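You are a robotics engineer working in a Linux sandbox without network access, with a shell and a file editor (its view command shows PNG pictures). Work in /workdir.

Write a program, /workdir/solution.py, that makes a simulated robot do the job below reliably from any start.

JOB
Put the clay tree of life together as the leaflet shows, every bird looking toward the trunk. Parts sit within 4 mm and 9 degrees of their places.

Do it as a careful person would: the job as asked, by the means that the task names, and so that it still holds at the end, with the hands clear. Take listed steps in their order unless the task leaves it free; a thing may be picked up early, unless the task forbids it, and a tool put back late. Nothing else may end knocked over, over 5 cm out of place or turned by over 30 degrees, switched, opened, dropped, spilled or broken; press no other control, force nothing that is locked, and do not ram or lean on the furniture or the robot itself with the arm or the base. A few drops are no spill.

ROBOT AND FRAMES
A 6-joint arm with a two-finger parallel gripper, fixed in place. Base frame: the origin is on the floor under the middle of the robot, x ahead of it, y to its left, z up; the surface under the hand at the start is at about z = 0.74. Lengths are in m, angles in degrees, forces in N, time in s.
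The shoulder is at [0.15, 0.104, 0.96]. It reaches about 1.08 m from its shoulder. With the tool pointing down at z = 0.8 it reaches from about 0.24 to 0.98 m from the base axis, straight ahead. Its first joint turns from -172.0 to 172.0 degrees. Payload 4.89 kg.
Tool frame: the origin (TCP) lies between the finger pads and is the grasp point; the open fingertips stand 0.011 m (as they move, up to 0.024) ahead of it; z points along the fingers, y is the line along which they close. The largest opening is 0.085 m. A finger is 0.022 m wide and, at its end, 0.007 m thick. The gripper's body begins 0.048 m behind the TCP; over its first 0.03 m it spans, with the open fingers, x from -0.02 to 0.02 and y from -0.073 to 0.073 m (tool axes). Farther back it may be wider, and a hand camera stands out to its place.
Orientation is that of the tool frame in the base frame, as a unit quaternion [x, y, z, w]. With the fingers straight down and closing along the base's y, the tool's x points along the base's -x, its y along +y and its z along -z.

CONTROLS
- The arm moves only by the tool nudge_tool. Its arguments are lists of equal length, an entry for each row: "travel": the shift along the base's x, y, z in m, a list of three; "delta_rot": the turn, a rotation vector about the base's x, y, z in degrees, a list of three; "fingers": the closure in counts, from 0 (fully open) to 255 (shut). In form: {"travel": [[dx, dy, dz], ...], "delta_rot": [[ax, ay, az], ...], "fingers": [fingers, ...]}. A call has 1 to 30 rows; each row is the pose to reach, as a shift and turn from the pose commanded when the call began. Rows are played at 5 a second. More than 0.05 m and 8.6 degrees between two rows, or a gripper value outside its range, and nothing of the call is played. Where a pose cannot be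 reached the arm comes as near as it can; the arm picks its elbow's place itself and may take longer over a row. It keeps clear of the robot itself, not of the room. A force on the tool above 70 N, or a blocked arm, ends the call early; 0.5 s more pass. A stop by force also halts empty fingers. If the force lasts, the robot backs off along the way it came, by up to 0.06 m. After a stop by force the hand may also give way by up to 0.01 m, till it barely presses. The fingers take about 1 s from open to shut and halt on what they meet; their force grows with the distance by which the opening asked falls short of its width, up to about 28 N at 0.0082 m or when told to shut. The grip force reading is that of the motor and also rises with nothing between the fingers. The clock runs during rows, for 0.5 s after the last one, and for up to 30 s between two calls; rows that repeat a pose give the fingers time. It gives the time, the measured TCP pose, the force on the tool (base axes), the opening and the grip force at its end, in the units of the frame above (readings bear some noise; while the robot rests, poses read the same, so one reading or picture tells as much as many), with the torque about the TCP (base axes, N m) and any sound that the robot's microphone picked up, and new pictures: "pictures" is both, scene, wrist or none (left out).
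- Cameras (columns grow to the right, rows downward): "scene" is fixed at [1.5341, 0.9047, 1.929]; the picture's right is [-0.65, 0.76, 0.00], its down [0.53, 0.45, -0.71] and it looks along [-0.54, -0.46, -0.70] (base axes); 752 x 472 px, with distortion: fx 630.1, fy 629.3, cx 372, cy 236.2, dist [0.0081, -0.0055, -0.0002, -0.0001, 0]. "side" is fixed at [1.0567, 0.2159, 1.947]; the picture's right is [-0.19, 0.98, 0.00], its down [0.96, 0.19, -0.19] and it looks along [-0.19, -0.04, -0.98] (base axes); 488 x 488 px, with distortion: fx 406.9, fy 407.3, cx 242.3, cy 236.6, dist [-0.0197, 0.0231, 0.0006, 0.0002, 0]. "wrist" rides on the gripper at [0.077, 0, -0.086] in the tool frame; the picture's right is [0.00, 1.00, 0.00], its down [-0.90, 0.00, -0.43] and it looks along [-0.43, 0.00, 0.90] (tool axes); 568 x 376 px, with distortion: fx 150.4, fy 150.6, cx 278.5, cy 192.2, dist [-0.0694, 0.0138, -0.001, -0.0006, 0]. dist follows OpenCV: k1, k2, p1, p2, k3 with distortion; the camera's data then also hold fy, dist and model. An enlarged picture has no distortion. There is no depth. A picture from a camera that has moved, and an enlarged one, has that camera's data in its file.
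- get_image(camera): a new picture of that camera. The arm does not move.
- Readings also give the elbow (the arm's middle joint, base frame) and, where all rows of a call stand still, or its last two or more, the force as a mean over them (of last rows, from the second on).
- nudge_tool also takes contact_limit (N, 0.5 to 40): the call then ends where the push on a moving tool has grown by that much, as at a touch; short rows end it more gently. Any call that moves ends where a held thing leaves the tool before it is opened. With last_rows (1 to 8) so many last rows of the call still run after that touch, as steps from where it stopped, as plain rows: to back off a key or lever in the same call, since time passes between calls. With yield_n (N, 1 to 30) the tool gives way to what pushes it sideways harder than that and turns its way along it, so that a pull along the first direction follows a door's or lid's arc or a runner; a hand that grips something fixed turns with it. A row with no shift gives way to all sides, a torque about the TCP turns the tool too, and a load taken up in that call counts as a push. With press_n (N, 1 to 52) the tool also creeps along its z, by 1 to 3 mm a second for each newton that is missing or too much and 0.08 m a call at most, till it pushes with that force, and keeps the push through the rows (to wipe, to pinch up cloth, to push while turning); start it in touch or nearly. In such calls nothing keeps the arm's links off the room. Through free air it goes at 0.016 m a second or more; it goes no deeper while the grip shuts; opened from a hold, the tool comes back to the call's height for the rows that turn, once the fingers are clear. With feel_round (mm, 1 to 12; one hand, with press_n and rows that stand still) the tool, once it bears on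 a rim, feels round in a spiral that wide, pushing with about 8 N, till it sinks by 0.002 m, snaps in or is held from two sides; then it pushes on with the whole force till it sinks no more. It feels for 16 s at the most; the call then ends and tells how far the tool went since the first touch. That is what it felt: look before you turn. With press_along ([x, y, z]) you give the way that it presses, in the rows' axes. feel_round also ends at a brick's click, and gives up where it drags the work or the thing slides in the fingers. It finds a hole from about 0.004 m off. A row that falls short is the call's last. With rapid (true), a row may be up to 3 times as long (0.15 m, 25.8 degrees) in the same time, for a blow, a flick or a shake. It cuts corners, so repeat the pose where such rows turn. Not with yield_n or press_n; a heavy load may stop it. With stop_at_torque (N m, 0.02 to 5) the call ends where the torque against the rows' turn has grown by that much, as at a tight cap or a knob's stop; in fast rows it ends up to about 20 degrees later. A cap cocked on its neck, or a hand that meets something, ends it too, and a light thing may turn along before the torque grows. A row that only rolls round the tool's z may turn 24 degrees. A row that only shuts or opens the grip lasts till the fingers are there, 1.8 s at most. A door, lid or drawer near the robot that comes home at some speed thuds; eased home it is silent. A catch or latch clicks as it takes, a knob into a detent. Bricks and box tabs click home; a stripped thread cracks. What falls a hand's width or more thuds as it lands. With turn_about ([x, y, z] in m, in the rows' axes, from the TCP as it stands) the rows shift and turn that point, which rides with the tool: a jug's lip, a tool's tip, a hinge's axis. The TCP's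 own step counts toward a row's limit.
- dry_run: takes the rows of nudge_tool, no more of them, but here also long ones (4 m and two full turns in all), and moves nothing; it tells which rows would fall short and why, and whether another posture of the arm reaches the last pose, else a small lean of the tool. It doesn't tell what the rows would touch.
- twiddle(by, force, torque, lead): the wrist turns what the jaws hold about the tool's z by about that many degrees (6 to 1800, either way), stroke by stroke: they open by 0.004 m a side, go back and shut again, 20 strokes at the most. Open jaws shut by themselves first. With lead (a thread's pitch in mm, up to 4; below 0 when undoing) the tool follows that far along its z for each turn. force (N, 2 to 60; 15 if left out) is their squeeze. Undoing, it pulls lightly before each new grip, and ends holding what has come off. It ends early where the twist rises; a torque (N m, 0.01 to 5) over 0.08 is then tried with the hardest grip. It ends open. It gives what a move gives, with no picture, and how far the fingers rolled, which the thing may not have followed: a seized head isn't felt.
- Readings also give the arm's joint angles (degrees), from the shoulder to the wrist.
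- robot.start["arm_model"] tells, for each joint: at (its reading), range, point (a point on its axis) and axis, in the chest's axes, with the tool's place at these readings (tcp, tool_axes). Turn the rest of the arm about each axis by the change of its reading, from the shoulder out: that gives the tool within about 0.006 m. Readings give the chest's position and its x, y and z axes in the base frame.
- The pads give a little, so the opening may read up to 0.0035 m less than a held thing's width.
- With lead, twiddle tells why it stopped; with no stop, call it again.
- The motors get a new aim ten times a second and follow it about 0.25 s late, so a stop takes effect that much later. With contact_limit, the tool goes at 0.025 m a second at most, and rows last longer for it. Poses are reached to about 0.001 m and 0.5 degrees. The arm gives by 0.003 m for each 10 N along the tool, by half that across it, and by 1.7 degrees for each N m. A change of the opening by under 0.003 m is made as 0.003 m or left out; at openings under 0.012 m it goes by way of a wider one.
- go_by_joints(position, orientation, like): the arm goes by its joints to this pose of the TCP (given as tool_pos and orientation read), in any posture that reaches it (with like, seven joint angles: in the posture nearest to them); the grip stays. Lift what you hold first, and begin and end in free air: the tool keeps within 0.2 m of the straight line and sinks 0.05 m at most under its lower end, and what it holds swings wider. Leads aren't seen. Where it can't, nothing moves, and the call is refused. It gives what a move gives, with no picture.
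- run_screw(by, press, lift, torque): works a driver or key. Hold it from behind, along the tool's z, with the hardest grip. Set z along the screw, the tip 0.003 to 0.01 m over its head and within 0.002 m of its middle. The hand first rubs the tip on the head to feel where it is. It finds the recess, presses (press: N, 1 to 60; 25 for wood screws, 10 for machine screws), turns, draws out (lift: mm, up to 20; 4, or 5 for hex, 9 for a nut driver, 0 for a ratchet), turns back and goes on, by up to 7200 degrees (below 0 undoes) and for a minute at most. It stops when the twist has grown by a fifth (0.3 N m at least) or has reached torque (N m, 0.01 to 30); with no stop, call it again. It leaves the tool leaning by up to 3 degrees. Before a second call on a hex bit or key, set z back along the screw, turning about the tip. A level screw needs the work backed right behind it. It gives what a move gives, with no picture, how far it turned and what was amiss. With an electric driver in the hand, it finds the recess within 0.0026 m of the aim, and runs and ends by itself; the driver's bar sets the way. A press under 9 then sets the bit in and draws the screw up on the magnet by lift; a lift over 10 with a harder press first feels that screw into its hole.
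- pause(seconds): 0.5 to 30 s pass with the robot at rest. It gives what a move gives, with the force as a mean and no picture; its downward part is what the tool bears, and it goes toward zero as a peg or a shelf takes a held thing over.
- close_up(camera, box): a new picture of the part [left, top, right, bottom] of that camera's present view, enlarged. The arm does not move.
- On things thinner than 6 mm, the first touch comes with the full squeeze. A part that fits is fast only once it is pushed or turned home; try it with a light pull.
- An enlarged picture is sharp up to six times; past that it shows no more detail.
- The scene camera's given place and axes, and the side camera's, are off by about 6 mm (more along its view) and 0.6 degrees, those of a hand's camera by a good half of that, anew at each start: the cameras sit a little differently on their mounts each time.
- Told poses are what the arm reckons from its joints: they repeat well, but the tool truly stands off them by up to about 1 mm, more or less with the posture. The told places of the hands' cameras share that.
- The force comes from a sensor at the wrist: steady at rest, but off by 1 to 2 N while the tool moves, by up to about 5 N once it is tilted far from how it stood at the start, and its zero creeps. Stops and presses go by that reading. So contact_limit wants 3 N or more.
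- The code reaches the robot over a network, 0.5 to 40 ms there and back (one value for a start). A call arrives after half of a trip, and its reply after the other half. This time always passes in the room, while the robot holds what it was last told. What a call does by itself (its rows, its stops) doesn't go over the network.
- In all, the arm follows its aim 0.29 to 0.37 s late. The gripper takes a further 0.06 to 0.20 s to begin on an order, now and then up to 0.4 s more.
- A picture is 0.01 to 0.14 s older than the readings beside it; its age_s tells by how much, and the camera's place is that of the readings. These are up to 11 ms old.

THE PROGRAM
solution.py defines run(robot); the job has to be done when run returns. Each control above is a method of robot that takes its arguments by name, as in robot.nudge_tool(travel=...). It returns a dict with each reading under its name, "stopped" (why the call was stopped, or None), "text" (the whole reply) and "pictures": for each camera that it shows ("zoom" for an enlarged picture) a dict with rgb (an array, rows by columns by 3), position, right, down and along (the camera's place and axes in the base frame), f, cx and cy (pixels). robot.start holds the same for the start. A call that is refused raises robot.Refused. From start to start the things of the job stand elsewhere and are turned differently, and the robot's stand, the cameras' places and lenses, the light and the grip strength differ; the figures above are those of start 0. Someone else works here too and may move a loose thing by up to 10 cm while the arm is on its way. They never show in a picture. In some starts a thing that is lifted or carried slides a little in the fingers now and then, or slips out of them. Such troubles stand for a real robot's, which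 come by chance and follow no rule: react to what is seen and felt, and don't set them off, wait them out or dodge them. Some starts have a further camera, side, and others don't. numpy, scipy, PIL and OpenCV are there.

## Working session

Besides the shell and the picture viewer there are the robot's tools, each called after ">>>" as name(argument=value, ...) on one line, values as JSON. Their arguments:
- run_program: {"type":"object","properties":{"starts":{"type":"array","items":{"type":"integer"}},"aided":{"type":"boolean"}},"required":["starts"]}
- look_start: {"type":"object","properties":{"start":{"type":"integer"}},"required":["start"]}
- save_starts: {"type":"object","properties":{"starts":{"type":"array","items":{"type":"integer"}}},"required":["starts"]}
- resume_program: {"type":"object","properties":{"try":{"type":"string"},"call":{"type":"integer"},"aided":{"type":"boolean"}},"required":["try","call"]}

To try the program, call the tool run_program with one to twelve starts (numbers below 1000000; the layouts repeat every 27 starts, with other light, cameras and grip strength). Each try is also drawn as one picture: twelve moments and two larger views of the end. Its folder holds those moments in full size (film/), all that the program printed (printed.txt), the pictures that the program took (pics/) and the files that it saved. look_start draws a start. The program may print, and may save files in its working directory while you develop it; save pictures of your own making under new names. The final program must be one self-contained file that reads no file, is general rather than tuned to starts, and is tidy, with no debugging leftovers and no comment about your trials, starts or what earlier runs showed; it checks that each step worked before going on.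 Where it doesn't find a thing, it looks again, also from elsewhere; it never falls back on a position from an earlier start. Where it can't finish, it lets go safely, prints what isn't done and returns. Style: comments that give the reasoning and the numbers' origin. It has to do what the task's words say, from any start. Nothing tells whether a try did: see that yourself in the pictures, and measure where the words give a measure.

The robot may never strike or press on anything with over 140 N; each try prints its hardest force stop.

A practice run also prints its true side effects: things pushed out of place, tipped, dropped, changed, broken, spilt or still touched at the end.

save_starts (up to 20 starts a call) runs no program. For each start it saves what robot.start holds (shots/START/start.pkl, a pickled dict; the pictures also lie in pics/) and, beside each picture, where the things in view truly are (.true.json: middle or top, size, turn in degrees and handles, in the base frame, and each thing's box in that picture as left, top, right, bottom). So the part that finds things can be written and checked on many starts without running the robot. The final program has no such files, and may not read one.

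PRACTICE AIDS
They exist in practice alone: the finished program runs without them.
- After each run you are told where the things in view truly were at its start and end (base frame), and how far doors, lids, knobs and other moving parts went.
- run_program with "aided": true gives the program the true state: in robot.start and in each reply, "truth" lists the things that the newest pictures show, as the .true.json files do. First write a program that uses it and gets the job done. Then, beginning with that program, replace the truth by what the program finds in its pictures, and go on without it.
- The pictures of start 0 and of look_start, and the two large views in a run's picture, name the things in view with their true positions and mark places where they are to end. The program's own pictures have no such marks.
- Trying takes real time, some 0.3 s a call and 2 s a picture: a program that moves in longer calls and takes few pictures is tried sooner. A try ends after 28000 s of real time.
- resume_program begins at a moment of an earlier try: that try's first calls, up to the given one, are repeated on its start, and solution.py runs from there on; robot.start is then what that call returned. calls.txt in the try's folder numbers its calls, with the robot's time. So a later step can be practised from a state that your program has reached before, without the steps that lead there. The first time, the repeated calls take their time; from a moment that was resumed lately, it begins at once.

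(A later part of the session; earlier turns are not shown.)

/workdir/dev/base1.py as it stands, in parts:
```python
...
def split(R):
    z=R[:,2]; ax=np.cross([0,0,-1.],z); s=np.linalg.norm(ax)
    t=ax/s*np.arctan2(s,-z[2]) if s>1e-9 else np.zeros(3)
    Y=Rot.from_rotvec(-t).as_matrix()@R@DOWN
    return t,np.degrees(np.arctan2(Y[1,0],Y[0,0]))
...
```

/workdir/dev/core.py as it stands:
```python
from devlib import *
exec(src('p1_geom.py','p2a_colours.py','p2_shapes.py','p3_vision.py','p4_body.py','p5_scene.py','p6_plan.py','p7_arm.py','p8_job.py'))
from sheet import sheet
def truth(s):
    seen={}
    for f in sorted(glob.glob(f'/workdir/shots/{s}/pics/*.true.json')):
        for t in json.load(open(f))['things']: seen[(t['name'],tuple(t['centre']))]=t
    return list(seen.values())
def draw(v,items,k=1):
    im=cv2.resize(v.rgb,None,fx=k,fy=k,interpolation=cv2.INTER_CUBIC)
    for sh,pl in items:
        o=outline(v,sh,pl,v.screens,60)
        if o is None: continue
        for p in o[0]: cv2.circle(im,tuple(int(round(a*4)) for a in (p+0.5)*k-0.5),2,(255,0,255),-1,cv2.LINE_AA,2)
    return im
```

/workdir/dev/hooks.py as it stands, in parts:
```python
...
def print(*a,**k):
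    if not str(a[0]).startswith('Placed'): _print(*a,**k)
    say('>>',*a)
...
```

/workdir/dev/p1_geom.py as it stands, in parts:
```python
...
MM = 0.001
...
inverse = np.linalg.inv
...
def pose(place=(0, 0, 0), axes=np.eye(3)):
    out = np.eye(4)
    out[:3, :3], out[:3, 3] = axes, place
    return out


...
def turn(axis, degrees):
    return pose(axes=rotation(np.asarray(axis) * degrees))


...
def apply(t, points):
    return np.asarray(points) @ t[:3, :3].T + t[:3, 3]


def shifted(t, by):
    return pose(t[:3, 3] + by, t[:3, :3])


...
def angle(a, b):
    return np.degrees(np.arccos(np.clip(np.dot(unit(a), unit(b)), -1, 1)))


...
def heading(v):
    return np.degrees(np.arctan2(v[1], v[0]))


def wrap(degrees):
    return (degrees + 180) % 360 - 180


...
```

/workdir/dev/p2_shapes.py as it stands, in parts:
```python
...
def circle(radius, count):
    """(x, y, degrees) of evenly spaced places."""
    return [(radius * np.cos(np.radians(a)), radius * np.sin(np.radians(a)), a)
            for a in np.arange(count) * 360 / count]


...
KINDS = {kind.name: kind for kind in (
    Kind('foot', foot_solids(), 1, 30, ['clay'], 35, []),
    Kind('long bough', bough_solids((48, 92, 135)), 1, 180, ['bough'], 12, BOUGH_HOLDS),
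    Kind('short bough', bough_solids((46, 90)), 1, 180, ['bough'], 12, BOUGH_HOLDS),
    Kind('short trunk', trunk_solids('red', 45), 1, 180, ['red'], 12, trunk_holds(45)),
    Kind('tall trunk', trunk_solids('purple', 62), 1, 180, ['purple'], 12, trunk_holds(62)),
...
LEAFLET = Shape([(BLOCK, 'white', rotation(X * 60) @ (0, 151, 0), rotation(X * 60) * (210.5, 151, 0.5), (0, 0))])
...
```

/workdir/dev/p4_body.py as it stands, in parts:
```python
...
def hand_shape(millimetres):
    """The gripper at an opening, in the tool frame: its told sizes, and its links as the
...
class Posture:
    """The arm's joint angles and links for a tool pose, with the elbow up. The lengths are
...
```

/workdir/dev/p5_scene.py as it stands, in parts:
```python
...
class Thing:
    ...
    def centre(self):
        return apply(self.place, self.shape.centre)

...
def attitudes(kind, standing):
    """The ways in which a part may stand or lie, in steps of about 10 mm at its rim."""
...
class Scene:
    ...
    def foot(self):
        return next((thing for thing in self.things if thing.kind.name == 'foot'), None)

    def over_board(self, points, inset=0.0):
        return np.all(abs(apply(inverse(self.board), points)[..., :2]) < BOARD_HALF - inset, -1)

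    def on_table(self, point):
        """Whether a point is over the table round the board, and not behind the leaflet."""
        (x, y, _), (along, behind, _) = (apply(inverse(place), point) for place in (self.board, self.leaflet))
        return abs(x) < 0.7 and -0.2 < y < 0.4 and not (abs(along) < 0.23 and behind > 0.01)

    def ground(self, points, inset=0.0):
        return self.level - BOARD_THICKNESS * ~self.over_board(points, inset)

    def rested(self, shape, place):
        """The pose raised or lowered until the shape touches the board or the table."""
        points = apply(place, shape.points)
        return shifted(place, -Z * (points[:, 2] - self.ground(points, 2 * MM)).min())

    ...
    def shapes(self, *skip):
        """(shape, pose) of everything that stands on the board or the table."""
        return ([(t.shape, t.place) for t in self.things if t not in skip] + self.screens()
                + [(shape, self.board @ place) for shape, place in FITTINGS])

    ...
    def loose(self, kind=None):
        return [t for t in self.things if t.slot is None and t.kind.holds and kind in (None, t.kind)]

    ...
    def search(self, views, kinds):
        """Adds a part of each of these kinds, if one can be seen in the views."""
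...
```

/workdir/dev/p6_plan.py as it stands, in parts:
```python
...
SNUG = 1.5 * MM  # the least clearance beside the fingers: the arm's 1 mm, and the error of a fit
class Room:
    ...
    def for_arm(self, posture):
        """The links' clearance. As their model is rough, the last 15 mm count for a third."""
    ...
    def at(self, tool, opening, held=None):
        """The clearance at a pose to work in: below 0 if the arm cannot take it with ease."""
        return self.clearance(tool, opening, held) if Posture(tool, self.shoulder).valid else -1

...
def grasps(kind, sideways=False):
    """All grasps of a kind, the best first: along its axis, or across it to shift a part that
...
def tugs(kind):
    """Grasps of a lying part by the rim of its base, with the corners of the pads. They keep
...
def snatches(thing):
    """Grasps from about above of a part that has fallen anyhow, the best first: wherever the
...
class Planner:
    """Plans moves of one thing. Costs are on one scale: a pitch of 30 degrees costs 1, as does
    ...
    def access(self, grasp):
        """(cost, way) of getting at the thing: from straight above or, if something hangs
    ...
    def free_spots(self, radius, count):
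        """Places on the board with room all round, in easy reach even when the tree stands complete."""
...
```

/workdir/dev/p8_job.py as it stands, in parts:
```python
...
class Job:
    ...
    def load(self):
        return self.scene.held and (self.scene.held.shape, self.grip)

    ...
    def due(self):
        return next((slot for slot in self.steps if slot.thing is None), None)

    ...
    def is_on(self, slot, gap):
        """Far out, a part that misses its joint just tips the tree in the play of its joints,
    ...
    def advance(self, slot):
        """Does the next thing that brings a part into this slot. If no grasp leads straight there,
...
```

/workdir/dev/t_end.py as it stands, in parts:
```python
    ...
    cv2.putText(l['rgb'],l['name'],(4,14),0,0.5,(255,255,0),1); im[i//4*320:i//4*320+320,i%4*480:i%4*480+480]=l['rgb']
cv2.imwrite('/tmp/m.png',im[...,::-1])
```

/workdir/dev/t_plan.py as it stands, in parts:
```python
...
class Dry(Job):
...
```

```bash
cd /workdir/runs; grep -h -B4 -A5 "no longer" 030_start166/log.txt 030_start170/log.txt | cut -c1-170; for s in 030_*; do echo $s $(grep -c TAKE $s/log.txt) $(grep -c "is_on.*False" $s/log.txt) $(grep -c TRUE_UP $s/log.txt) $(grep cpu $s/log.txt) $(grep AUDIT $s/log.txt | tail -1 | grep -c BAD); done
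```

```text
[ 527] >> Placed the tall trunk.
[ 527] TAKE short bough at (0.787,0.511,0.776) tilt 0 cost 0.1 az 0 pitch 0 w 12 manner 0 way 90 to (0.628,0.226,0.931)
[ 530]    confirm v62 (0.4,-0.2,-0.4)(0.0,-0.1,0.1) [1.19] 
[ 536]    near v63 0.08/446 (-0.8,-0.1,0.1)(0.1,-0.3,-0.0)
[ 540] >> Looking again: the short bough is no longer where it was.
[ 563] AUDIT v69 [] pink flow 0.98/449 0.8mm 0.2d; pink flow 0.96/428 0.7mm 0.3d; blue bird 0.87/418 0.9mm 0.1d; blue bird 0.89/386 0.7mm 0.3d; cup 0.89/743 1.1mm 0.3d; c
[ 563] survey v69  MISSING []
[ 563] TAKE short bough at (0.697,0.474,0.775) tilt 0 cost 0.1 az 0 pitch 0 w 12 manner 0 way 90 to (0.629,0.226,0.931)
[ 573]    confirm v70 (0.3,-0.0,0.5)(-0.1,0.1,0.1) [1.19] 
[ 582]    shut 12.1 F(0.3,0.3,0.0)
--
[ 236]    load v27 (0.5,-0.2,-0.0)(0.3,0.4,-0.5) 0.65/395 0.66/391 0.66/389 w 18.0
[ 245]    feel from (0.1,0.2,9.8) to (-0.1,0.3,6.7) F(0.4,-0.1,0.5) stopped in row 10: the force on the tool changed by as much 
[ 250]    confirm v28 (-0.7,0.1,0.0)(-0.0,0.1,0.2) [1.22, 0.73] 
[ 250] TAKE short trunk at (0.760,0.015,0.785) tilt 0 cost 0.1 az 210 pitch 0 w 34 manner 0 way 90 to (0.741,0.181,0.796)
[ 254]    confirm v29 (0.0,-0.0,0.0)(0.0,0.0,0.0) [-0.23, -0.23] the short trunk is no longer where it was
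[ 254] >> Looking again: the short trunk is no longer where it was.
[ 276] AUDIT v35 []  []
[ 276] survey v35  MISSING []
[ 276] TAKE short trunk at (0.741,0.065,0.784) tilt 0 cost 0.1 az 210 pitch 0 w 34 manner 0 way 90 to (0.741,0.181,0.796)
[ 291]    confirm v36 (0.1,-0.2,0.2)(0.0,0.1,0.6) [1.02, 0.79] 
[ 300]    shut 33.6 F(0.3,-0.3,0.6)
030_start162 21 0 0 [ 886] cpu 86.739009855 0
030_start163 18 1 0 [ 808] cpu 74.514052888 0
030_start164 19 0 0 [ 865] cpu 73.881022101 0
030_start165 18 0 0 [ 809] cpu 98.87893132 0
030_start166 21 0 0 [ 936] cpu 88.199943679 0
030_start167 18 0 0 [ 744] cpu 64.119564046 0
030_start168 18 0 0 [ 791] cpu 82.85032507 0
030_start169 18 0 0 [ 814] cpu 84.164917213 0
030_start170 25 0 0 [1094] cpu 109.383659599 0
030_start171 19 0 0 [ 822] cpu 71.44903732 0
030_start172 17 0 0 [ 752] cpu 52.369677119 0
030_start173 18 0 0 [ 772] cpu 57.424511483 0
```

```bash
cd /workdir/dev; cat mkscenes.py; echo ----; cat t_plan.py; echo ----; cat t_scenes.py; echo ---; cat t_stuck.py
```

```text
from rv import *
D={**pickle.load(open('sa.pkl','rb')),**pickle.load(open('sb.pkl','rb'))}
for f in sorted(glob.glob('/workdir/runs/0*/views.pkl')):
    n=int(f.split('start')[1].split('/')[0]); 
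    if int(f.split('/')[3][:3])<13: continue
    for v in pickle.load(open(f,'rb'))['views']:
        if len(v['things'])==18 and not v['held'] and sum(t[2] for t in v['things'])==1:
            th=[(k,pose(p[:3,3],Rotation.from_matrix(p[:3,:3]).as_matrix())) for k,p,_ in v['things']]
            th.sort(key=lambda t:t[0]!='foot'); best=(v['board'],v['leaflet'],th); D[n%27]=best
pickle.dump(D,open('scenes.pkl','wb')); print(sorted(D))
----
from core import *
SH=np.array([0.06,0,0.96])
D=pickle.load(open('scenes.pkl','rb'))
class FakeArm:
    shoulder=SH; width=0.085; has_leant=False
    aim=pose((0.55,0,1.12),DOWN)
    def can_follow(s,path):
        return all((lambda a:a[1]>-12 and a[2]>6)(Posture(p,SH).angles) for p in path[::4])
    def prepare_fingers(s,o): s.width=o
    def follow(s,path,pace=0): s.aim=s.tool=path[-1]
class Dry(Job):
    def __init__(s,b,lf,th):
        s.arm=FakeArm(); s.scene=Scene(b); s.scene.leaflet=lf; s.scene.things=[Thing(KINDS[k],p) for k,p in th]
        s.root=Slot('foot',None,0,0,0); s.steps=leaflet_steps(s.root); s.register(s.root,s.scene.foot); s.stocktaking={x for x in s.steps if 'trunk' in x.kind.name}; s.move=s.grip=None; s.t0=time.time()
    def say(s,tag,m):
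        g=m.grasp; dt=time.time()-s.t0; s.t0=time.time()
        if tag!='TREE' or m.cost>1.5 or dt>6: sys.stdout.write(f'  {tag} {m.thing.kind.name} ({s.due().kind.name}) c={m.cost:.1f} az={g.azimuth} p={g.pitch} w={g.width*1000:.0f} m={g.manner} tilt={m.thing.tilt:.0f} {np.round(apply(inverse(s.scene.board),m.thing.centre)[:2],2)}>{np.round(apply(inverse(s.scene.board),m.goal[:3,3])[:2],2)} {dt:.1f}s\n')
    def take(s,m):
        s.go(shifted(m.thing.place@m.grasp.tool,m.way),m.grasp.opening)
        s.scene.things.remove(m.thing); s.scene.held=m.thing; s.grip=inverse(m.grasp.tool); s.move=m; s.arm.width=m.grasp.width; return True
    def drop(s,m,h):
        s.arm.aim=shifted(m.goal@m.grasp.tool,Z*h); s.arm.width=m.grasp.opening; s.scene.held=None; s.scene.things.append(m.thing)
    def set_down(s,m):
        s.go(shifted(m.goal@m.grasp.tool,Z*LIFT)); s.say('BOARD',m); s.drop(m,LIFT); m.thing.place=m.goal
    def slide(s,m):
        s.say('SLIDE',m); s.drop(m,LIFT); m.thing.place=m.goal
    def mount(s,m,slot):
        h=hover_height(m.thing.kind,m.grasp); tool=m.goal@m.grasp.tool
        if not (m.grasp.pitch>0 and s.travel(shifted(tool,tool[:3,2]*h/tool[2,2]))): s.go(shifted(tool,Z*h))
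        s.say('TREE',m); s.drop(m,h); m.thing.place=slot.seat(); s.register(slot,m.thing)
    def audit(s): return []
    def true_up(s): return False
import core
core.print=lambda *a:None
if __name__=='__main__':
  for k in map(int,sys.argv[1:]):
    print('--- layout',k,flush=True); J=Dry(*D[k])
    try:
        for _ in range(60):
            if J.due(): J.advance(J.due())
    except (GiveUp,Mishap) as e: print('  FAILED',e,J.due().kind.name)
----
from core import *
D=pickle.load(open('boards.pkl','rb')); out={}
for s in map(int,sys.argv[2:]):
    pl,corr,b=D[s]; V=[]; F=[]
    for p in pickle.load(open(f'/workdir/runs/006_start{s}/shots.pkl','rb')):
        if p['name'].startswith('st_') or p['name'].startswith('foot'):
            v=View(p,pose(p['tool_p'],p['tool_R']),0.085); v.camera=v.told@corr; (V if p['name'][0]=='s' else F).append(v)
    S=pickle.load(open(f'/workdir/shots/{s}/start.pkl','rb'))
    t0=time.time(); rb=find_board([View(p) for k,p in S['pictures'].items() if k!='wrist'],0.752); t1=time.time()-t0
    b[2,3]=0.752; sc=Scene(b); g=board_grey(V,b)
    for v in V+F: v.grey=g
    sc.leaflet=find_leaflet(V,b).place
    sc.search(V,sc.missing()); ft=tenon_direction(pl@turn(Z,60),F); sc.things[0].place=ft
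    print(s,'board',np.round(apart(rb,b),3),round(t1,1),'foot yaw',round(wrap(heading(ft[:3,0])-heading(pl[:3,0]))),len(sc.things),[(t.kind.name,round(t.tilt)) for t in sc.things if t.doubtful])
    out[s]=(b,sc.leaflet,[(t.kind.name,t.place) for t in sc.things])
pickle.dump(out,open(sys.argv[1],'wb'))
---
from core import *
SH=np.array([0.06,0,0.96])
D={**pickle.load(open('sa.pkl','rb')),**pickle.load(open('sb.pkl','rb'))}
b,lf,th=D[4]; sc=Scene(b); sc.leaflet=lf; sc.things=[Thing(KINDS[k],p) for k,p in th]
t=[t for t in sc.things if t.tilt>30][0]
print(t.kind.name,t.centre,t.tilt,np.round(t.place,2),'reach',np.linalg.norm((t.centre-SH)[:2]))
P=Planner(sc,SH,t)
for side in (False,True):
    n=0
    for g in grasps(t.kind,side):
        tool=t.place@g.tool
        c,w=P.access(g)
        if w is not None:
            n+=1
            if n<12: print(side,g.azimuth,g.pitch,g.width,g.manner,round(g.cost,1),round(c,1),'lean',round(angle(tool[:3,2],-Z)))
    print(side,n)
import pickle
S=pickle.load(open('/workdir/shots/4/start.pkl','rb')); print(np.add(S['chest position'],S['arm_model']['point'][0]))
sc2=sc.later([u for u in sc.loose() if u is not t])
P=Planner(sc2,SH,t)
pl=P.places(pose(axes=t.place[:3,:3])); print(len(pl))
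for _,goal in pl[:8]:
    t0=time.time()
    m=P.best(grasps(t.kind,True),lambda g:[(0,goal)])
    there=Thing(t.kind,goal); Q=Planner(sc2.later([t],[there]),SH,there)
    acc=[(g.azimuth,g.pitch,round(g.width*1000),round(g.cost,1),round(Q.access(g)[0],1)) for g in grasps(t.kind) if Q.access(g)[1] is not None]
    m2=Q.onto_board()
    print(np.round(goal[:3,3],2),round(heading(goal[:3,2])),m and round(m.cost,1),len(acc),acc[:4],m2 and round(m2.cost,1),round(time.time()-t0,1))
print()
goal=pl[0][1]; there=Thing(t.kind,goal); Q=Planner(sc2.later([t],[there]),SH,there)
for g in grasps(t.kind):
    if Q.access(g)[1] is not None and g.pitch>0:
        ps=Q.places(turn(Z,-g.azimuth))
        r=[(Posture(p@g.tool,SH).valid,round(Q.without.at(p@g.tool,g.opening)*1000,1),round(Q.without.at(p@g.tool,g.width)*1000,1)) for _,p in ps]
        print(g.azimuth,g.pitch,round(g.width*1000),round(g.cost,1),np.round(g.tool[:3,3]*1000,1),round(g.opening*1000),max(r),'lowest',round(apply(g.tool,hand_shape(round(g.width/MM)).corners)[:,2].min()*1000,1))
print('---')
print(np.round(goal,3), 'centre above ground',apply(goal,(0,0,0.029))[2]-sc.level)
for g in grasps(t.kind):
    tool=goal@g.tool
    if g.width>0.03 and g.azimuth==90 and g.pitch>=40:
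        print(g.pitch,round(g.cost,1),g.opening,Posture(tool,SH).valid,round(angle(tool[:3,2],-Z)),round(Q.without.at(tool,g.width)*1000,1),round(Q.with_it.at(tool,g.opening or .04)*1000,1))
```

```bash
cd /workdir/dev; export OMP_NUM_THREADS=1 OPENBLAS_NUM_THREADS=1
cat > mkreal.py <<'E'
from rv import *
D={}
for f in sorted(glob.glob('/workdir/runs/02[5-9]*/views.pkl')+glob.glob('/workdir/runs/03*/views.pkl')):
    if '/027' in f or '/028' in f: continue
    n=int(f.split('start')[1].split('/')[0]); L=open(f.replace('views.pkl','log.txt')).read()
    import re
    first=L.index('TAKE'); m=re.search(r'confirm v(\d+)',L[first:]); v=pickle.load(open(f,'rb'))['views'][int(m.group(1))]
    th=[(k,pose(p[:3,3],Rotation.from_matrix(p[:3,:3]).as_matrix())) for k,p,_ in v['things']]
    th.sort(key=lambda t:t[0]!='foot')
    if len(th)==18: D[n%27]=(v['board'],v['leaflet'],th)
pickle.dump(D,open('real.pkl','wb')); print(sorted(D))
SH=np.array([0.06,0,0.96])
for k,(b,lf,th) in sorted(D.items()):
    T=[Thing(KINDS[a],p) for a,p in th]; ib=inverse(b)
    pts=[apply(t.place,t.shape.points[::3])[:,:2] for t in T]
    gap=min(cKDTree(pts[i]).query(pts[j])[0].min() for i in range(18) for j in range(i))
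    odd=[f'{t.kind.name}{np.round(apply(ib,t.centre)[:2],2)}t{t.tilt:.0f}' for t in T if t.lies or not Scene(b).over_board(t.centre)]
    print(k,'board',np.round(b[:2,3],2),f'r {np.linalg.norm((b[:3,3]-SH)[:2]):.2f} dir {heading(b[:3,3]-SH):.0f} yaw {heading(-b[:3,1]):.0f}','leaf',np.round(apply(ib,lf[:3,3])[:2],2),'foot',np.round(apply(ib,T[0].centre)[:2],2),round(wrap(2*(heading(T[0].place[:3,0])-heading(b[:3,0])))/2),f'gap {gap*1000:.0f}',odd)
import matplotlib
E
python mkreal.py 2>&1 | cut -c1-220
```

```text
[0, 1, 2, 3, 4, 5, 6, 7, 8, 9, 10, 11, 12, 13, 14, 15, 16, 17, 18, 19, 20, 21, 22, 23, 24]
0 board [0.77 0.27] r 0.76 dir 21 yaw -0 leaf [-0.01  0.19] foot [-0.    0.04] 0 gap 25 []
1 board [0.68 0.12] r 0.63 dir 11 yaw -1 leaf [0.02 0.2 ] foot [-0.    0.04] 0 gap 25 []
2 board [0.67 0.27] r 0.67 dir 24 yaw -0 leaf [0.01 0.19] foot [-0.    0.04] 0 gap 18 ['cup[-0.06 -0.2 ]t89']
3 board [0.68 0.21] r 0.65 dir 19 yaw -2 leaf [0.02 0.2 ] foot [0.02 0.03] 86 gap 37 []
4 board [0.67 0.23] r 0.65 dir 20 yaw 1 leaf [0.01 0.2 ] foot [0.   0.04] 0 gap 27 ['orange flower[ 0.47 -0.02]t99']
5 board [0.73 0.24] r 0.71 dir 19 yaw 0 leaf [-0.06  0.19] foot [0.   0.04] 0 gap 24 []
6 board [0.67 0.31] r 0.68 dir 27 yaw 1 leaf [-0.04  0.2 ] foot [-0.    0.04] 0 gap 29 []
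7 board [0.67 0.13] r 0.63 dir 12 yaw -1 leaf [-0.   0.2] foot [0.   0.04] 0 gap 22 []
8 board [0.78 0.18] r 0.74 dir 14 yaw 1 leaf [0.01 0.21] foot [0.   0.04] 0 gap 37 ['white bird[0.46 0.1 ]t96']
9 board [0.67 0.24] r 0.66 dir 21 yaw 1 leaf [-0.03  0.2 ] foot [0.   0.04] 0 gap 23 ['sun[0.49 0.11]t102']
10 board [0.72 0.12] r 0.67 dir 11 yaw -0 leaf [-0.    0.19] foot [-0.    0.04] 0 gap 23 ['pink flower[-0.23  0.18]t0']
11 board [0.56 0.46] r 0.68 dir 43 yaw 46 leaf [0.09 0.2 ] foot [0.   0.04] 0 gap 25 []
12 board [0.78 0.27] r 0.77 dir 20 yaw -0 leaf [0.   0.19] foot [0.   0.04] 0 gap 22 ['sun[0.5  0.05]t102']
13 board [0.67 0.22] r 0.65 dir 20 yaw -0 leaf [0.04 0.2 ] foot [0.   0.04] 0 gap 30 ['short bough[0.44 0.01]t21', 'blue bird[-0.07 -0.18]t0']
14 board [0.67 0.22] r 0.65 dir 20 yaw -1 leaf [0.  0.2] foot [-0.    0.04] 0 gap 30 []
15 board [0.68 0.27] r 0.68 dir 23 yaw -2 leaf [0.04 0.2 ] foot [-0.    0.04] 0 gap 26 []
16 board [0.73 0.22] r 0.70 dir 18 yaw -0 leaf [-0.01  0.19] foot [0.   0.04] 0 gap 34 []
17 board [0.67 0.32] r 0.69 dir 28 yaw -0 leaf [0.04 0.2 ] foot [0.   0.04] 0 gap 28 ['sun[ 0.49 -0.03]t102']
18 board [0.67 0.28] r 0.67 dir 24 yaw 0 leaf [-0.    0.19] foot [-0.    0.04] 0 gap 22 ['white bird[-0.02 -0.18]t0']
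19 board [0.83 0.15] r 0.78 dir 11 yaw -1 leaf [-0.01  0.2 ] foot [-0.    0.04] 0 gap 27 []
20 board [0.68 0.23] r 0.66 dir 21 yaw 0 leaf [0.02 0.19] foot [0.   0.04] 0 gap 24 ['orange flower[ 0.12 -0.19]t76']
21 board [0.77 0.17] r 0.73 dir 14 yaw -0 leaf [-0.02  0.19] foot [0.   0.04] 0 gap 35 ['blue bird[ 0.   -0.18]t0']
22 board [0.72 0.23] r 0.70 dir 19 yaw 2 leaf [0.01 0.2 ] foot [0.   0.04] 0 gap 30 []
23 board [0.67 0.18] r 0.64 dir 16 yaw -1 leaf [0.02 0.2 ] foot [0.   0.04] 0 gap 23 ['white bird[ 0.04 -0.19]t96']
24 board [0.68 0.33] r 0.70 dir 28 yaw -1 leaf [-0.05  0.21] foot [0.   0.04] 0 gap 33 []
Traceback (most recent call last):
  File "/workdir/dev/mkreal.py", line 19, in <module>
    import matplotlib
ModuleNotFoundError: No module named 'matplotlib'
```

```bash
cd /workdir/dev; export OMP_NUM_THREADS=1 OPENBLAS_NUM_THREADS=1
cat > t_syn.py <<'E'
from t_plan import *
import io,contextlib
R=pickle.load(open('real.pkl','rb'))
def synth(seed):
    g=np.random.default_rng(seed)
    b0,lf0,th=R[g.integers(25)]; b1,lf1,_=R[g.integers(25)]
    b=shifted(b1,np.r_[g.uniform(-0.01,0.02),g.uniform(-0.03,0.03),0]); lf=b@inverse(b1)@lf1
    sc=Scene(b); sc.leaflet=lf
    T=[Thing(KINDS[k],b@inverse(b0)@p) for k,p in th]
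    fixed=[t for t in T if t.kind.name in('foot','candle') or ('bough' in t.kind.name and t.stands)]
    if g.random()<0.15: fixed[0].place=fixed[0].place@turn(Z,g.uniform(0,180))
    sc.things=list(fixed); rest=[t for t in T if t not in fixed]
    off=T[g.integers(1,18)] if g.random()<0.8 else None
    if off in fixed: sc.things.remove(off); rest.append(off)
    rest.sort(key=lambda t:-t.shape.radius)
    for t in rest:
        cloud=cKDTree(np.vstack([apply(p,s.points[::3]) for s,p in sc.shapes()]))
        for _ in range(3000):
            if t is off:
                side=g.choice(4,p=[0.45,0.3,0.1,0.15]); d=g.uniform(0.012,0.05)
                xy=[(g.uniform(-0.4,0.4),-0.165-d*0.7),(0.42+d*1.7,g.uniform(-0.1,0.13)),(-0.42-d*1.7,g.uniform(-0.1,0.13)),(g.uniform(-0.4,0.4),0.165+d*0.5)][side]
                att=attitudes(t.kind,g.random()<(0.9 if 'bough' in t.kind.name else 0.3) and t.kind.name!='candle'); att=att[g.integers(len(att))]@turn(Z,0)
            else:
                xy=(g.uniform(-0.39,0.39),g.uniform(-0.145,0.135)); att=turn(Z,g.uniform(0,360))
            att=turn(Z,g.uniform(0,360))@att
            p=sc.rested(t.shape,shifted(att,apply(b,(*xy,0))-apply(att,t.shape.centre))); pts=apply(p,t.shape.points[::3])
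            if t is off and sc.over_board(pts).any(): continue
            if t is not off and not sc.over_board(pts).all(): continue
            if cloud.query(pts)[0].min()>(0.004 if t is off else 0.022) and sc.on_table(apply(p,t.shape.centre)): break
        else: return synth(seed+100000)
        t.place=p; sc.things.append(t)
    return b,lf,[(t.kind.name,t.place) for t in sc.things],off and f'{off.kind.name} {np.round(apply(inverse(b),off.centre)[:2],2)} tilt {off.tilt:.0f} reach {np.linalg.norm((off.centre-SH)[:2]):.2f}'
def dry(seed,show=False):
    b,lf,th,off=synth(seed); J=Dry(b,lf,th); out=io.StringIO(); res='ok'; t0=time.time()
    with contextlib.redirect_stdout(out):
        try:
            for _ in range(80):
                if J.due(): J.advance(J.due())
            if J.due(): res='ENDLESS'
        except (GiveUp,Mishap) as e: res=f'FAILED {e} ({J.due().kind.name})'
    o=out.getvalue()
    sys.stdout.write(f'{seed} {res} | off: {off} | shifts {o.count("BOARD")+o.count("SLIDE")} {time.time()-t0:.0f}s\n'+(o if show else '')); sys.stdout.flush()
    return J
if __name__=='__main__':
    for s in range(*map(int,sys.argv[1:4])): dry(s)
E
(timeout 560 python t_syn.py 0 200 2 > /tmp/s0.txt 2>&1 &  timeout 560 python t_syn.py 1 200 2 > /tmp/s1.txt 2>&1; wait); cat /tmp/s0.txt /tmp/s1.txt
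```

```text
0 ok | off: None | shifts 3 65s
2 ok | off: orange flower [0.5  0.06] tilt 0 reach 0.99 | shifts 2 46s
4 ok | off: candle [ 0.5  -0.04] tilt 91 reach 0.97 | shifts 4 60s
6 ok | off: None | shifts 1 36s
8 ok | off: None | shifts 4 36s
10 ok | off: blue bird [ 0.46 -0.06] tilt 79 reach 0.95 | shifts 1 29s
12 FAILED the pink flower cannot be taken (pink flower) | off: pink flower [ 0.26 -0.2 ] tilt 73 reach 0.99 | shifts 0 10s
14 ok | off: tall trunk [-0.49  0.07] tilt 91 reach 0.60 | shifts 2 55s
16 ok | off: pink flower [0.47 0.12] tilt 100 reach 0.84 | shifts 4 62s
18 FAILED the pink flower cannot be taken (pink flower) | off: pink flower [ 0.35 -0.2 ] tilt 73 reach 1.00 | shifts 1 33s
20 FAILED the cup cannot be taken (cup) | off: cup [-0.46  0.08] tilt 180 reach 0.63 | shifts 6 113s
1 ok | off: orange flower [-0.32 -0.18] tilt 82 reach 0.92 | shifts 6 52s
3 FAILED the cup cannot be taken (cup) | off: cup [-0.47 -0.05] tilt 180 reach 0.68 | shifts 5 98s
5 ok | off: sun [-0.15 -0.19] tilt 82 reach 0.83 | shifts 1 23s
7 ok | off: sun [0.48 0.08] tilt 0 reach 0.95 | shifts 2 37s
9 FAILED the pink flower cannot be taken (pink flower) | off: pink flower [ 0.48 -0.03] tilt 82 reach 0.99 | shifts 1 16s
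11 ok | off: None | shifts 3 55s
13 FAILED the orange flower cannot be taken (orange flower) | off: orange flower [ 0.45 -0.06] tilt 82 reach 1.02 | shifts 3 33s
15 ok | off: white bird [-0.47  0.1 ] tilt 79 reach 0.54 | shifts 2 51s
17 ok | off: pink flower [ 0.47 -0.02] tilt 0 reach 0.97 | shifts 4 41s
19 ok | off: white bird [0.45 0.11] tilt 79 reach 0.79 | shifts 2 26s
21 ok | off: None | shifts 7 64s
23 ok | off: None | shifts 2 52s
```

```bash
cd /workdir/dev; export OMP_NUM_THREADS=1 OPENBLAS_NUM_THREADS=1
cat > t_x.py <<'E'
from t_syn import *
import collections
for seed in map(int,sys.argv[1:]):
    b,lf,th,off=synth(seed); J=Dry(b,lf,th); sc=J.scene; t=max(sc.loose(),key=lambda t:t.tilt)
    toward=heading(SH-t.centre)
    print(seed,off,'axis rel. to arm',round(wrap(heading(t.place[:3,2])-toward)),'z',np.round(t.place[:3,0],2))
    P=Planner(sc,SH,t)
    for name,gs in (('along',grasps(t.kind)),('side',grasps(t.kind,True)),('tug',tugs(t.kind)),('snatch',snatches(t))):
        C=collections.Counter(); ex=[]
        for g in gs:
            tool=t.place@g.tool
            if angle(tool[:3,2],-Z)>80: continue
            po=Posture(tool,SH)
            if not po.valid: C['invalid']+=1; continue
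            if g.opening is None: C['no opening']+=1; continue
            hand=hand_shape(round(g.width/MM)); cs=apply(tool,hand.corners)
            if (cs[:,2]-sc.ground(cs,-3*MM)).min()+2*MM<SNUG: C['ground']+=1; continue
            if P.without.for_arm(po)<SNUG: C['arm']+=1; ex.append(P.without.for_arm(po)); continue
            if P.without.at(tool,g.width)<SNUG: C['hand']+=1; continue
            if P.access(g)[1] is None: C['way']+=1; continue
            C['OK']+=1
        print('   ',name,len(gs),dict(C),ex and round(max(ex)*1000,1))
E
python t_x.py 12 18 9 13
```

```text
12 pink flower [ 0.26 -0.2 ] tilt 73 reach 0.99 axis rel. to arm -77 z [ 0.21 -0.2   0.96]
    along 1800 {'invalid': 780, 'no opening': 64, 'ground': 132, 'arm': 16} -4.5
    side 2160 {'invalid': 634, 'no opening': 88, 'ground': 46} []
    tug 1008 {'invalid': 318, 'ground': 28, 'no opening': 4} []
    snatch 1114 {'invalid': 958, 'arm': 41, 'ground': 113, 'no opening': 2} -3.3
18 pink flower [ 0.35 -0.2 ] tilt 73 reach 1.00 axis rel. to arm 42 z [0.06 0.29 0.96]
    along 1800 {'invalid': 517, 'ground': 288, 'no opening': 120, 'arm': 67} -9.4
    side 2160 {'invalid': 524, 'no opening': 116, 'ground': 83, 'arm': 45} -12.9
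    tug 1008 {'invalid': 350} []
    snatch 1146 {'invalid': 1074, 'ground': 68, 'arm': 4} -19.0
9 pink flower [ 0.48 -0.03] tilt 82 reach 0.99 axis rel. to arm -72 z [0.44 0.56 0.7 ]
    along 1800 {'invalid': 574, 'no opening': 152, 'ground': 88} []
    side 2160 {'invalid': 544, 'no opening': 256, 'ground': 196} []
    tug 1008 {'invalid': 356, 'ground': 38} []
    snatch 1474 {'invalid': 1058, 'arm': 33, 'ground': 365, 'hand': 2, 'OK': 4, 'no opening': 12} 0.5
13 orange flower [ 0.45 -0.06] tilt 82 reach 1.02 axis rel. to arm 137 z [-0.15 -0.7   0.7 ]
    along 1800 {'invalid': 814} []
    side 2160 {'ground': 114, 'invalid': 828, 'arm': 10, 'no opening': 44} -10.4
    tug 1008 {'ground': 128, 'invalid': 188, 'arm': 78} -2.7
    snatch 1372 {'invalid': 1221, 'ground': 139, 'arm': 10, 'no opening': 2} -8.4
```

```bash
cd /workdir/dev; export OMP_NUM_THREADS=1 OPENBLAS_NUM_THREADS=1
sed -i 's/    P=Planner(sc,SH,t)/    P=Planner(sc.later([u for u in sc.loose() if u is not t]),SH,t)/' t_x.py
(python t_x.py 12 18 9 13 > /tmp/a.txt &  timeout 500 python t_syn.py 24 200 1 > /tmp/s1.txt 2>&1; wait); cat /tmp/a.txt /tmp/s1.txt
```

```text
12 pink flower [ 0.26 -0.2 ] tilt 73 reach 0.99 axis rel. to arm -77 z [ 0.21 -0.2   0.96]
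    along 1800 {'invalid': 780, 'no opening': 64, 'ground': 132, 'arm': 16} -4.5
    side 2160 {'invalid': 634, 'no opening': 88, 'ground': 46} []
    tug 1008 {'invalid': 318, 'ground': 28, 'no opening': 4} []
    snatch 1114 {'invalid': 958, 'arm': 41, 'ground': 113, 'no opening': 2} -3.3
18 pink flower [ 0.35 -0.2 ] tilt 73 reach 1.00 axis rel. to arm 42 z [0.06 0.29 0.96]
    along 1800 {'invalid': 517, 'ground': 288, 'no opening': 120, 'arm': 67} -9.4
    side 2160 {'invalid': 524, 'no opening': 116, 'ground': 83, 'arm': 45} -12.9
    tug 1008 {'invalid': 350} []
    snatch 1146 {'invalid': 1074, 'ground': 68, 'arm': 4} -19.0
9 pink flower [ 0.48 -0.03] tilt 82 reach 0.99 axis rel. to arm -72 z [0.44 0.56 0.7 ]
    along 1800 {'invalid': 574, 'no opening': 152, 'ground': 88} []
    side 2160 {'invalid': 544, 'no opening': 256, 'ground': 196} []
    tug 1008 {'invalid': 356, 'ground': 38} []
    snatch 1474 {'invalid': 1058, 'arm': 33, 'ground': 365, 'OK': 6, 'no opening': 12} 0.5
13 orange flower [ 0.45 -0.06] tilt 82 reach 1.02 axis rel. to arm 137 z [-0.15 -0.7   0.7 ]
    along 1800 {'invalid': 814} []
    side 2160 {'ground': 114, 'invalid': 828, 'arm': 10, 'no opening': 44} -10.4
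    tug 1008 {'ground': 128, 'invalid': 188, 'arm': 78} -2.7
    snatch 1372 {'invalid': 1221, 'ground': 139, 'arm': 10, 'no opening': 2} -8.4
24 ok | off: pink flower [ 0.46 -0.04] tilt 0 reach 1.00 | shifts 4 52s
25 ok | off: candle [ 0.47 -0.03] tilt 91 reach 0.92 | shifts 2 20s
26 ok | off: None | shifts 2 29s
27 ok | off: None | shifts 1 26s
28 FAILED the blue bird cannot be taken (blue bird) | off: cup [-0.45 -0.08] tilt 91 reach 0.84 | shifts 3 25s
29 ok | off: white bird [ 0.46 -0.07] tilt 79 reach 0.91 | shifts 1 29s
30 ok | off: tall trunk [0.49 0.07] tilt 0 reach 0.92 | shifts 1 27s
31 ok | off: orange flower [ 0.16 -0.19] tilt 100 reach 0.94 | shifts 2 18s
32 ok | off: cup [0.47 0.07] tilt 0 reach 0.87 | shifts 3 43s
33 ok | off: sun [ 0.47 -0.08] tilt 70 reach 0.90 | shifts 1 14s
34 ok | off: sun [0.34 0.19] tilt 0 reach 0.80 | shifts 3 41s
35 ok | off: pink flower [-0.01 -0.2 ] tilt 82 reach 0.94 | shifts 3 21s
36 ok | off: blue bird [-0.27 -0.18] tilt 0 reach 0.80 | shifts 0 15s
37 FAILED the orange flower cannot be taken (orange flower) | off: orange flower [ 0.45 -0.05] tilt 82 reach 1.00 | shifts 2 24s
38 ok | off: None | shifts 3 29s
39 FAILED the cup cannot be taken (cup) | off: cup [ 0.5  -0.09] tilt 91 reach 1.10 | shifts 5 41s
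40 ok | off: None | shifts 1 44s
```

```bash
cd /workdir/dev; export OMP_NUM_THREADS=1 OPENBLAS_NUM_THREADS=1
cat > t_z.py <<'E'
from t_syn import *
import collections
def top(sc,path,mark=None):
    im=np.full((700,1300,3),235,np.uint8); ib=inverse(sc.board)
    def px(p): q=apply(ib,p); return np.int32(np.c_[650-q[:,0]*1100,300+q[:,1]*1100])
    cv2.polylines(im,[px(apply(sc.board,[(-.42,-.165,0),(.42,-.165,0),(.42,.165,0),(-.42,.165,0)]))],True,(0,0,0))
    for s,p in sc.shapes():
        P=apply(p,s.points)
        for q,z in zip(px(P),P[:,2]): cv2.circle(im,tuple(map(int,q)),1,(int(np.clip((z-0.74)*1000,0,255)),90,200) if s is not LEAFLET else (200,200,200),-1)
    for t in sc.loose(): cv2.putText(im,t.kind.name,tuple(map(int,px(t.centre[None])[0]+(10,-14))),0,0.4,(0,0,0))
    a=px(np.array([SH,sc.foot.centre])); cv2.line(im,tuple(map(int,a[0])),tuple(map(int,a[1])),(0,160,0))
    cv2.imwrite(path,im)
if __name__=='__main__':
  for seed in map(int,sys.argv[1:]):
    J=dry(seed,True); sc=J.scene; top(sc,'/tmp/m.png')
    for t in sc.loose(J.due().kind):
      P=Planner(sc,SH,t); print(t.kind.name,apply(inverse(sc.board),t.centre),np.linalg.norm((t.centre-SH)[:2]),t.shifts,len(P.free_spots(0.03,4)))
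      for name,gs in (('along',grasps(t.kind)),('side',grasps(t.kind,True)),('snatch',snatches(t))):
        C=collections.Counter(); ex=[]
        for g in gs:
            tool=t.place@g.tool
            if angle(tool[:3,2],-Z)>80: continue
            po=Posture(tool,SH)
            if not po.valid: C['invalid']+=1; continue
            if g.opening is None: C['no opening']+=1; continue
            hand=hand_shape(round(g.width/MM)); cs=apply(tool,hand.corners)
            if (cs[:,2]-sc.ground(cs,-3*MM)).min()+2*MM<SNUG: C['ground']+=1; continue
            if P.without.for_arm(po)<SNUG: C['arm']+=1; ex.append(P.without.for_arm(po)); continue
            if P.without.at(tool,g.width)<SNUG: C['hand']+=1; continue
            if P.access(g)[1] is None: C['way']+=1; continue
            C['OK']+=1
        print('   ',name,len(gs),dict(C),ex and round(max(ex)*1000,1))
E
python t_z.py 9 > /tmp/a.txt; python t_z.py 28; cat /tmp/a.txt
```

```text
28 FAILED the blue bird cannot be taken (blue bird) | off: cup [-0.45 -0.08] tilt 91 reach 0.84 | shifts 3 30s
  BOARD white bird (short trunk) c=0.7 az=180 p=-20 w=18 m=0 tilt=0 [ 0.25 -0.13]>[-0.34  0.02] 8.2s
  BOARD orange flower (short trunk) c=0.0 az=0 p=0 w=18 m=0 tilt=0 [0.12 0.05]>[-0.28 -0.06] 9.7s
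  BOARD cup (short trunk) c=0.4 az=270 p=-90 w=28 m=0 tilt=91 [-0.45 -0.08]>[-0.38  0.07] 5.2s
blue bird [ 0.35943258 -0.12098419  0.01997798] 1.0083435091048407 0 4
    along 1650 {'invalid': 1360, 'no opening': 70, 'arm': 99, 'ground': 121} -0.1
    side 1800 {'invalid': 662, 'ground': 57, 'no opening': 70, 'arm': 51} -15.3
    snatch 728 {'invalid': 692, 'arm': 36} 0.1
9 FAILED the pink flower cannot be taken (pink flower) | off: pink flower [ 0.48 -0.03] tilt 82 reach 0.99 | shifts 1 16s
  BOARD white bird (short trunk) c=1.2 az=90 p=-10 w=43 m=1 tilt=0 [ 0.22 -0.12]>[-0.28  0.02] 5.0s
  TREE short trunk (short trunk) c=0.1 az=0 p=0 w=34 m=0 tilt=0 [-0.16  0.06]>[-0.    0.04] 6.2s
pink flower [ 4.78677195e-01 -2.57316697e-02 -1.27645968e-04] 0.9853639990922598 0 4
    along 1800 {'invalid': 574, 'no opening': 152, 'ground': 88} []
    side 2160 {'invalid': 544, 'no opening': 256, 'ground': 196} []
    snatch 1474 {'invalid': 1058, 'arm': 39, 'ground': 365, 'no opening': 12} 0.6
```

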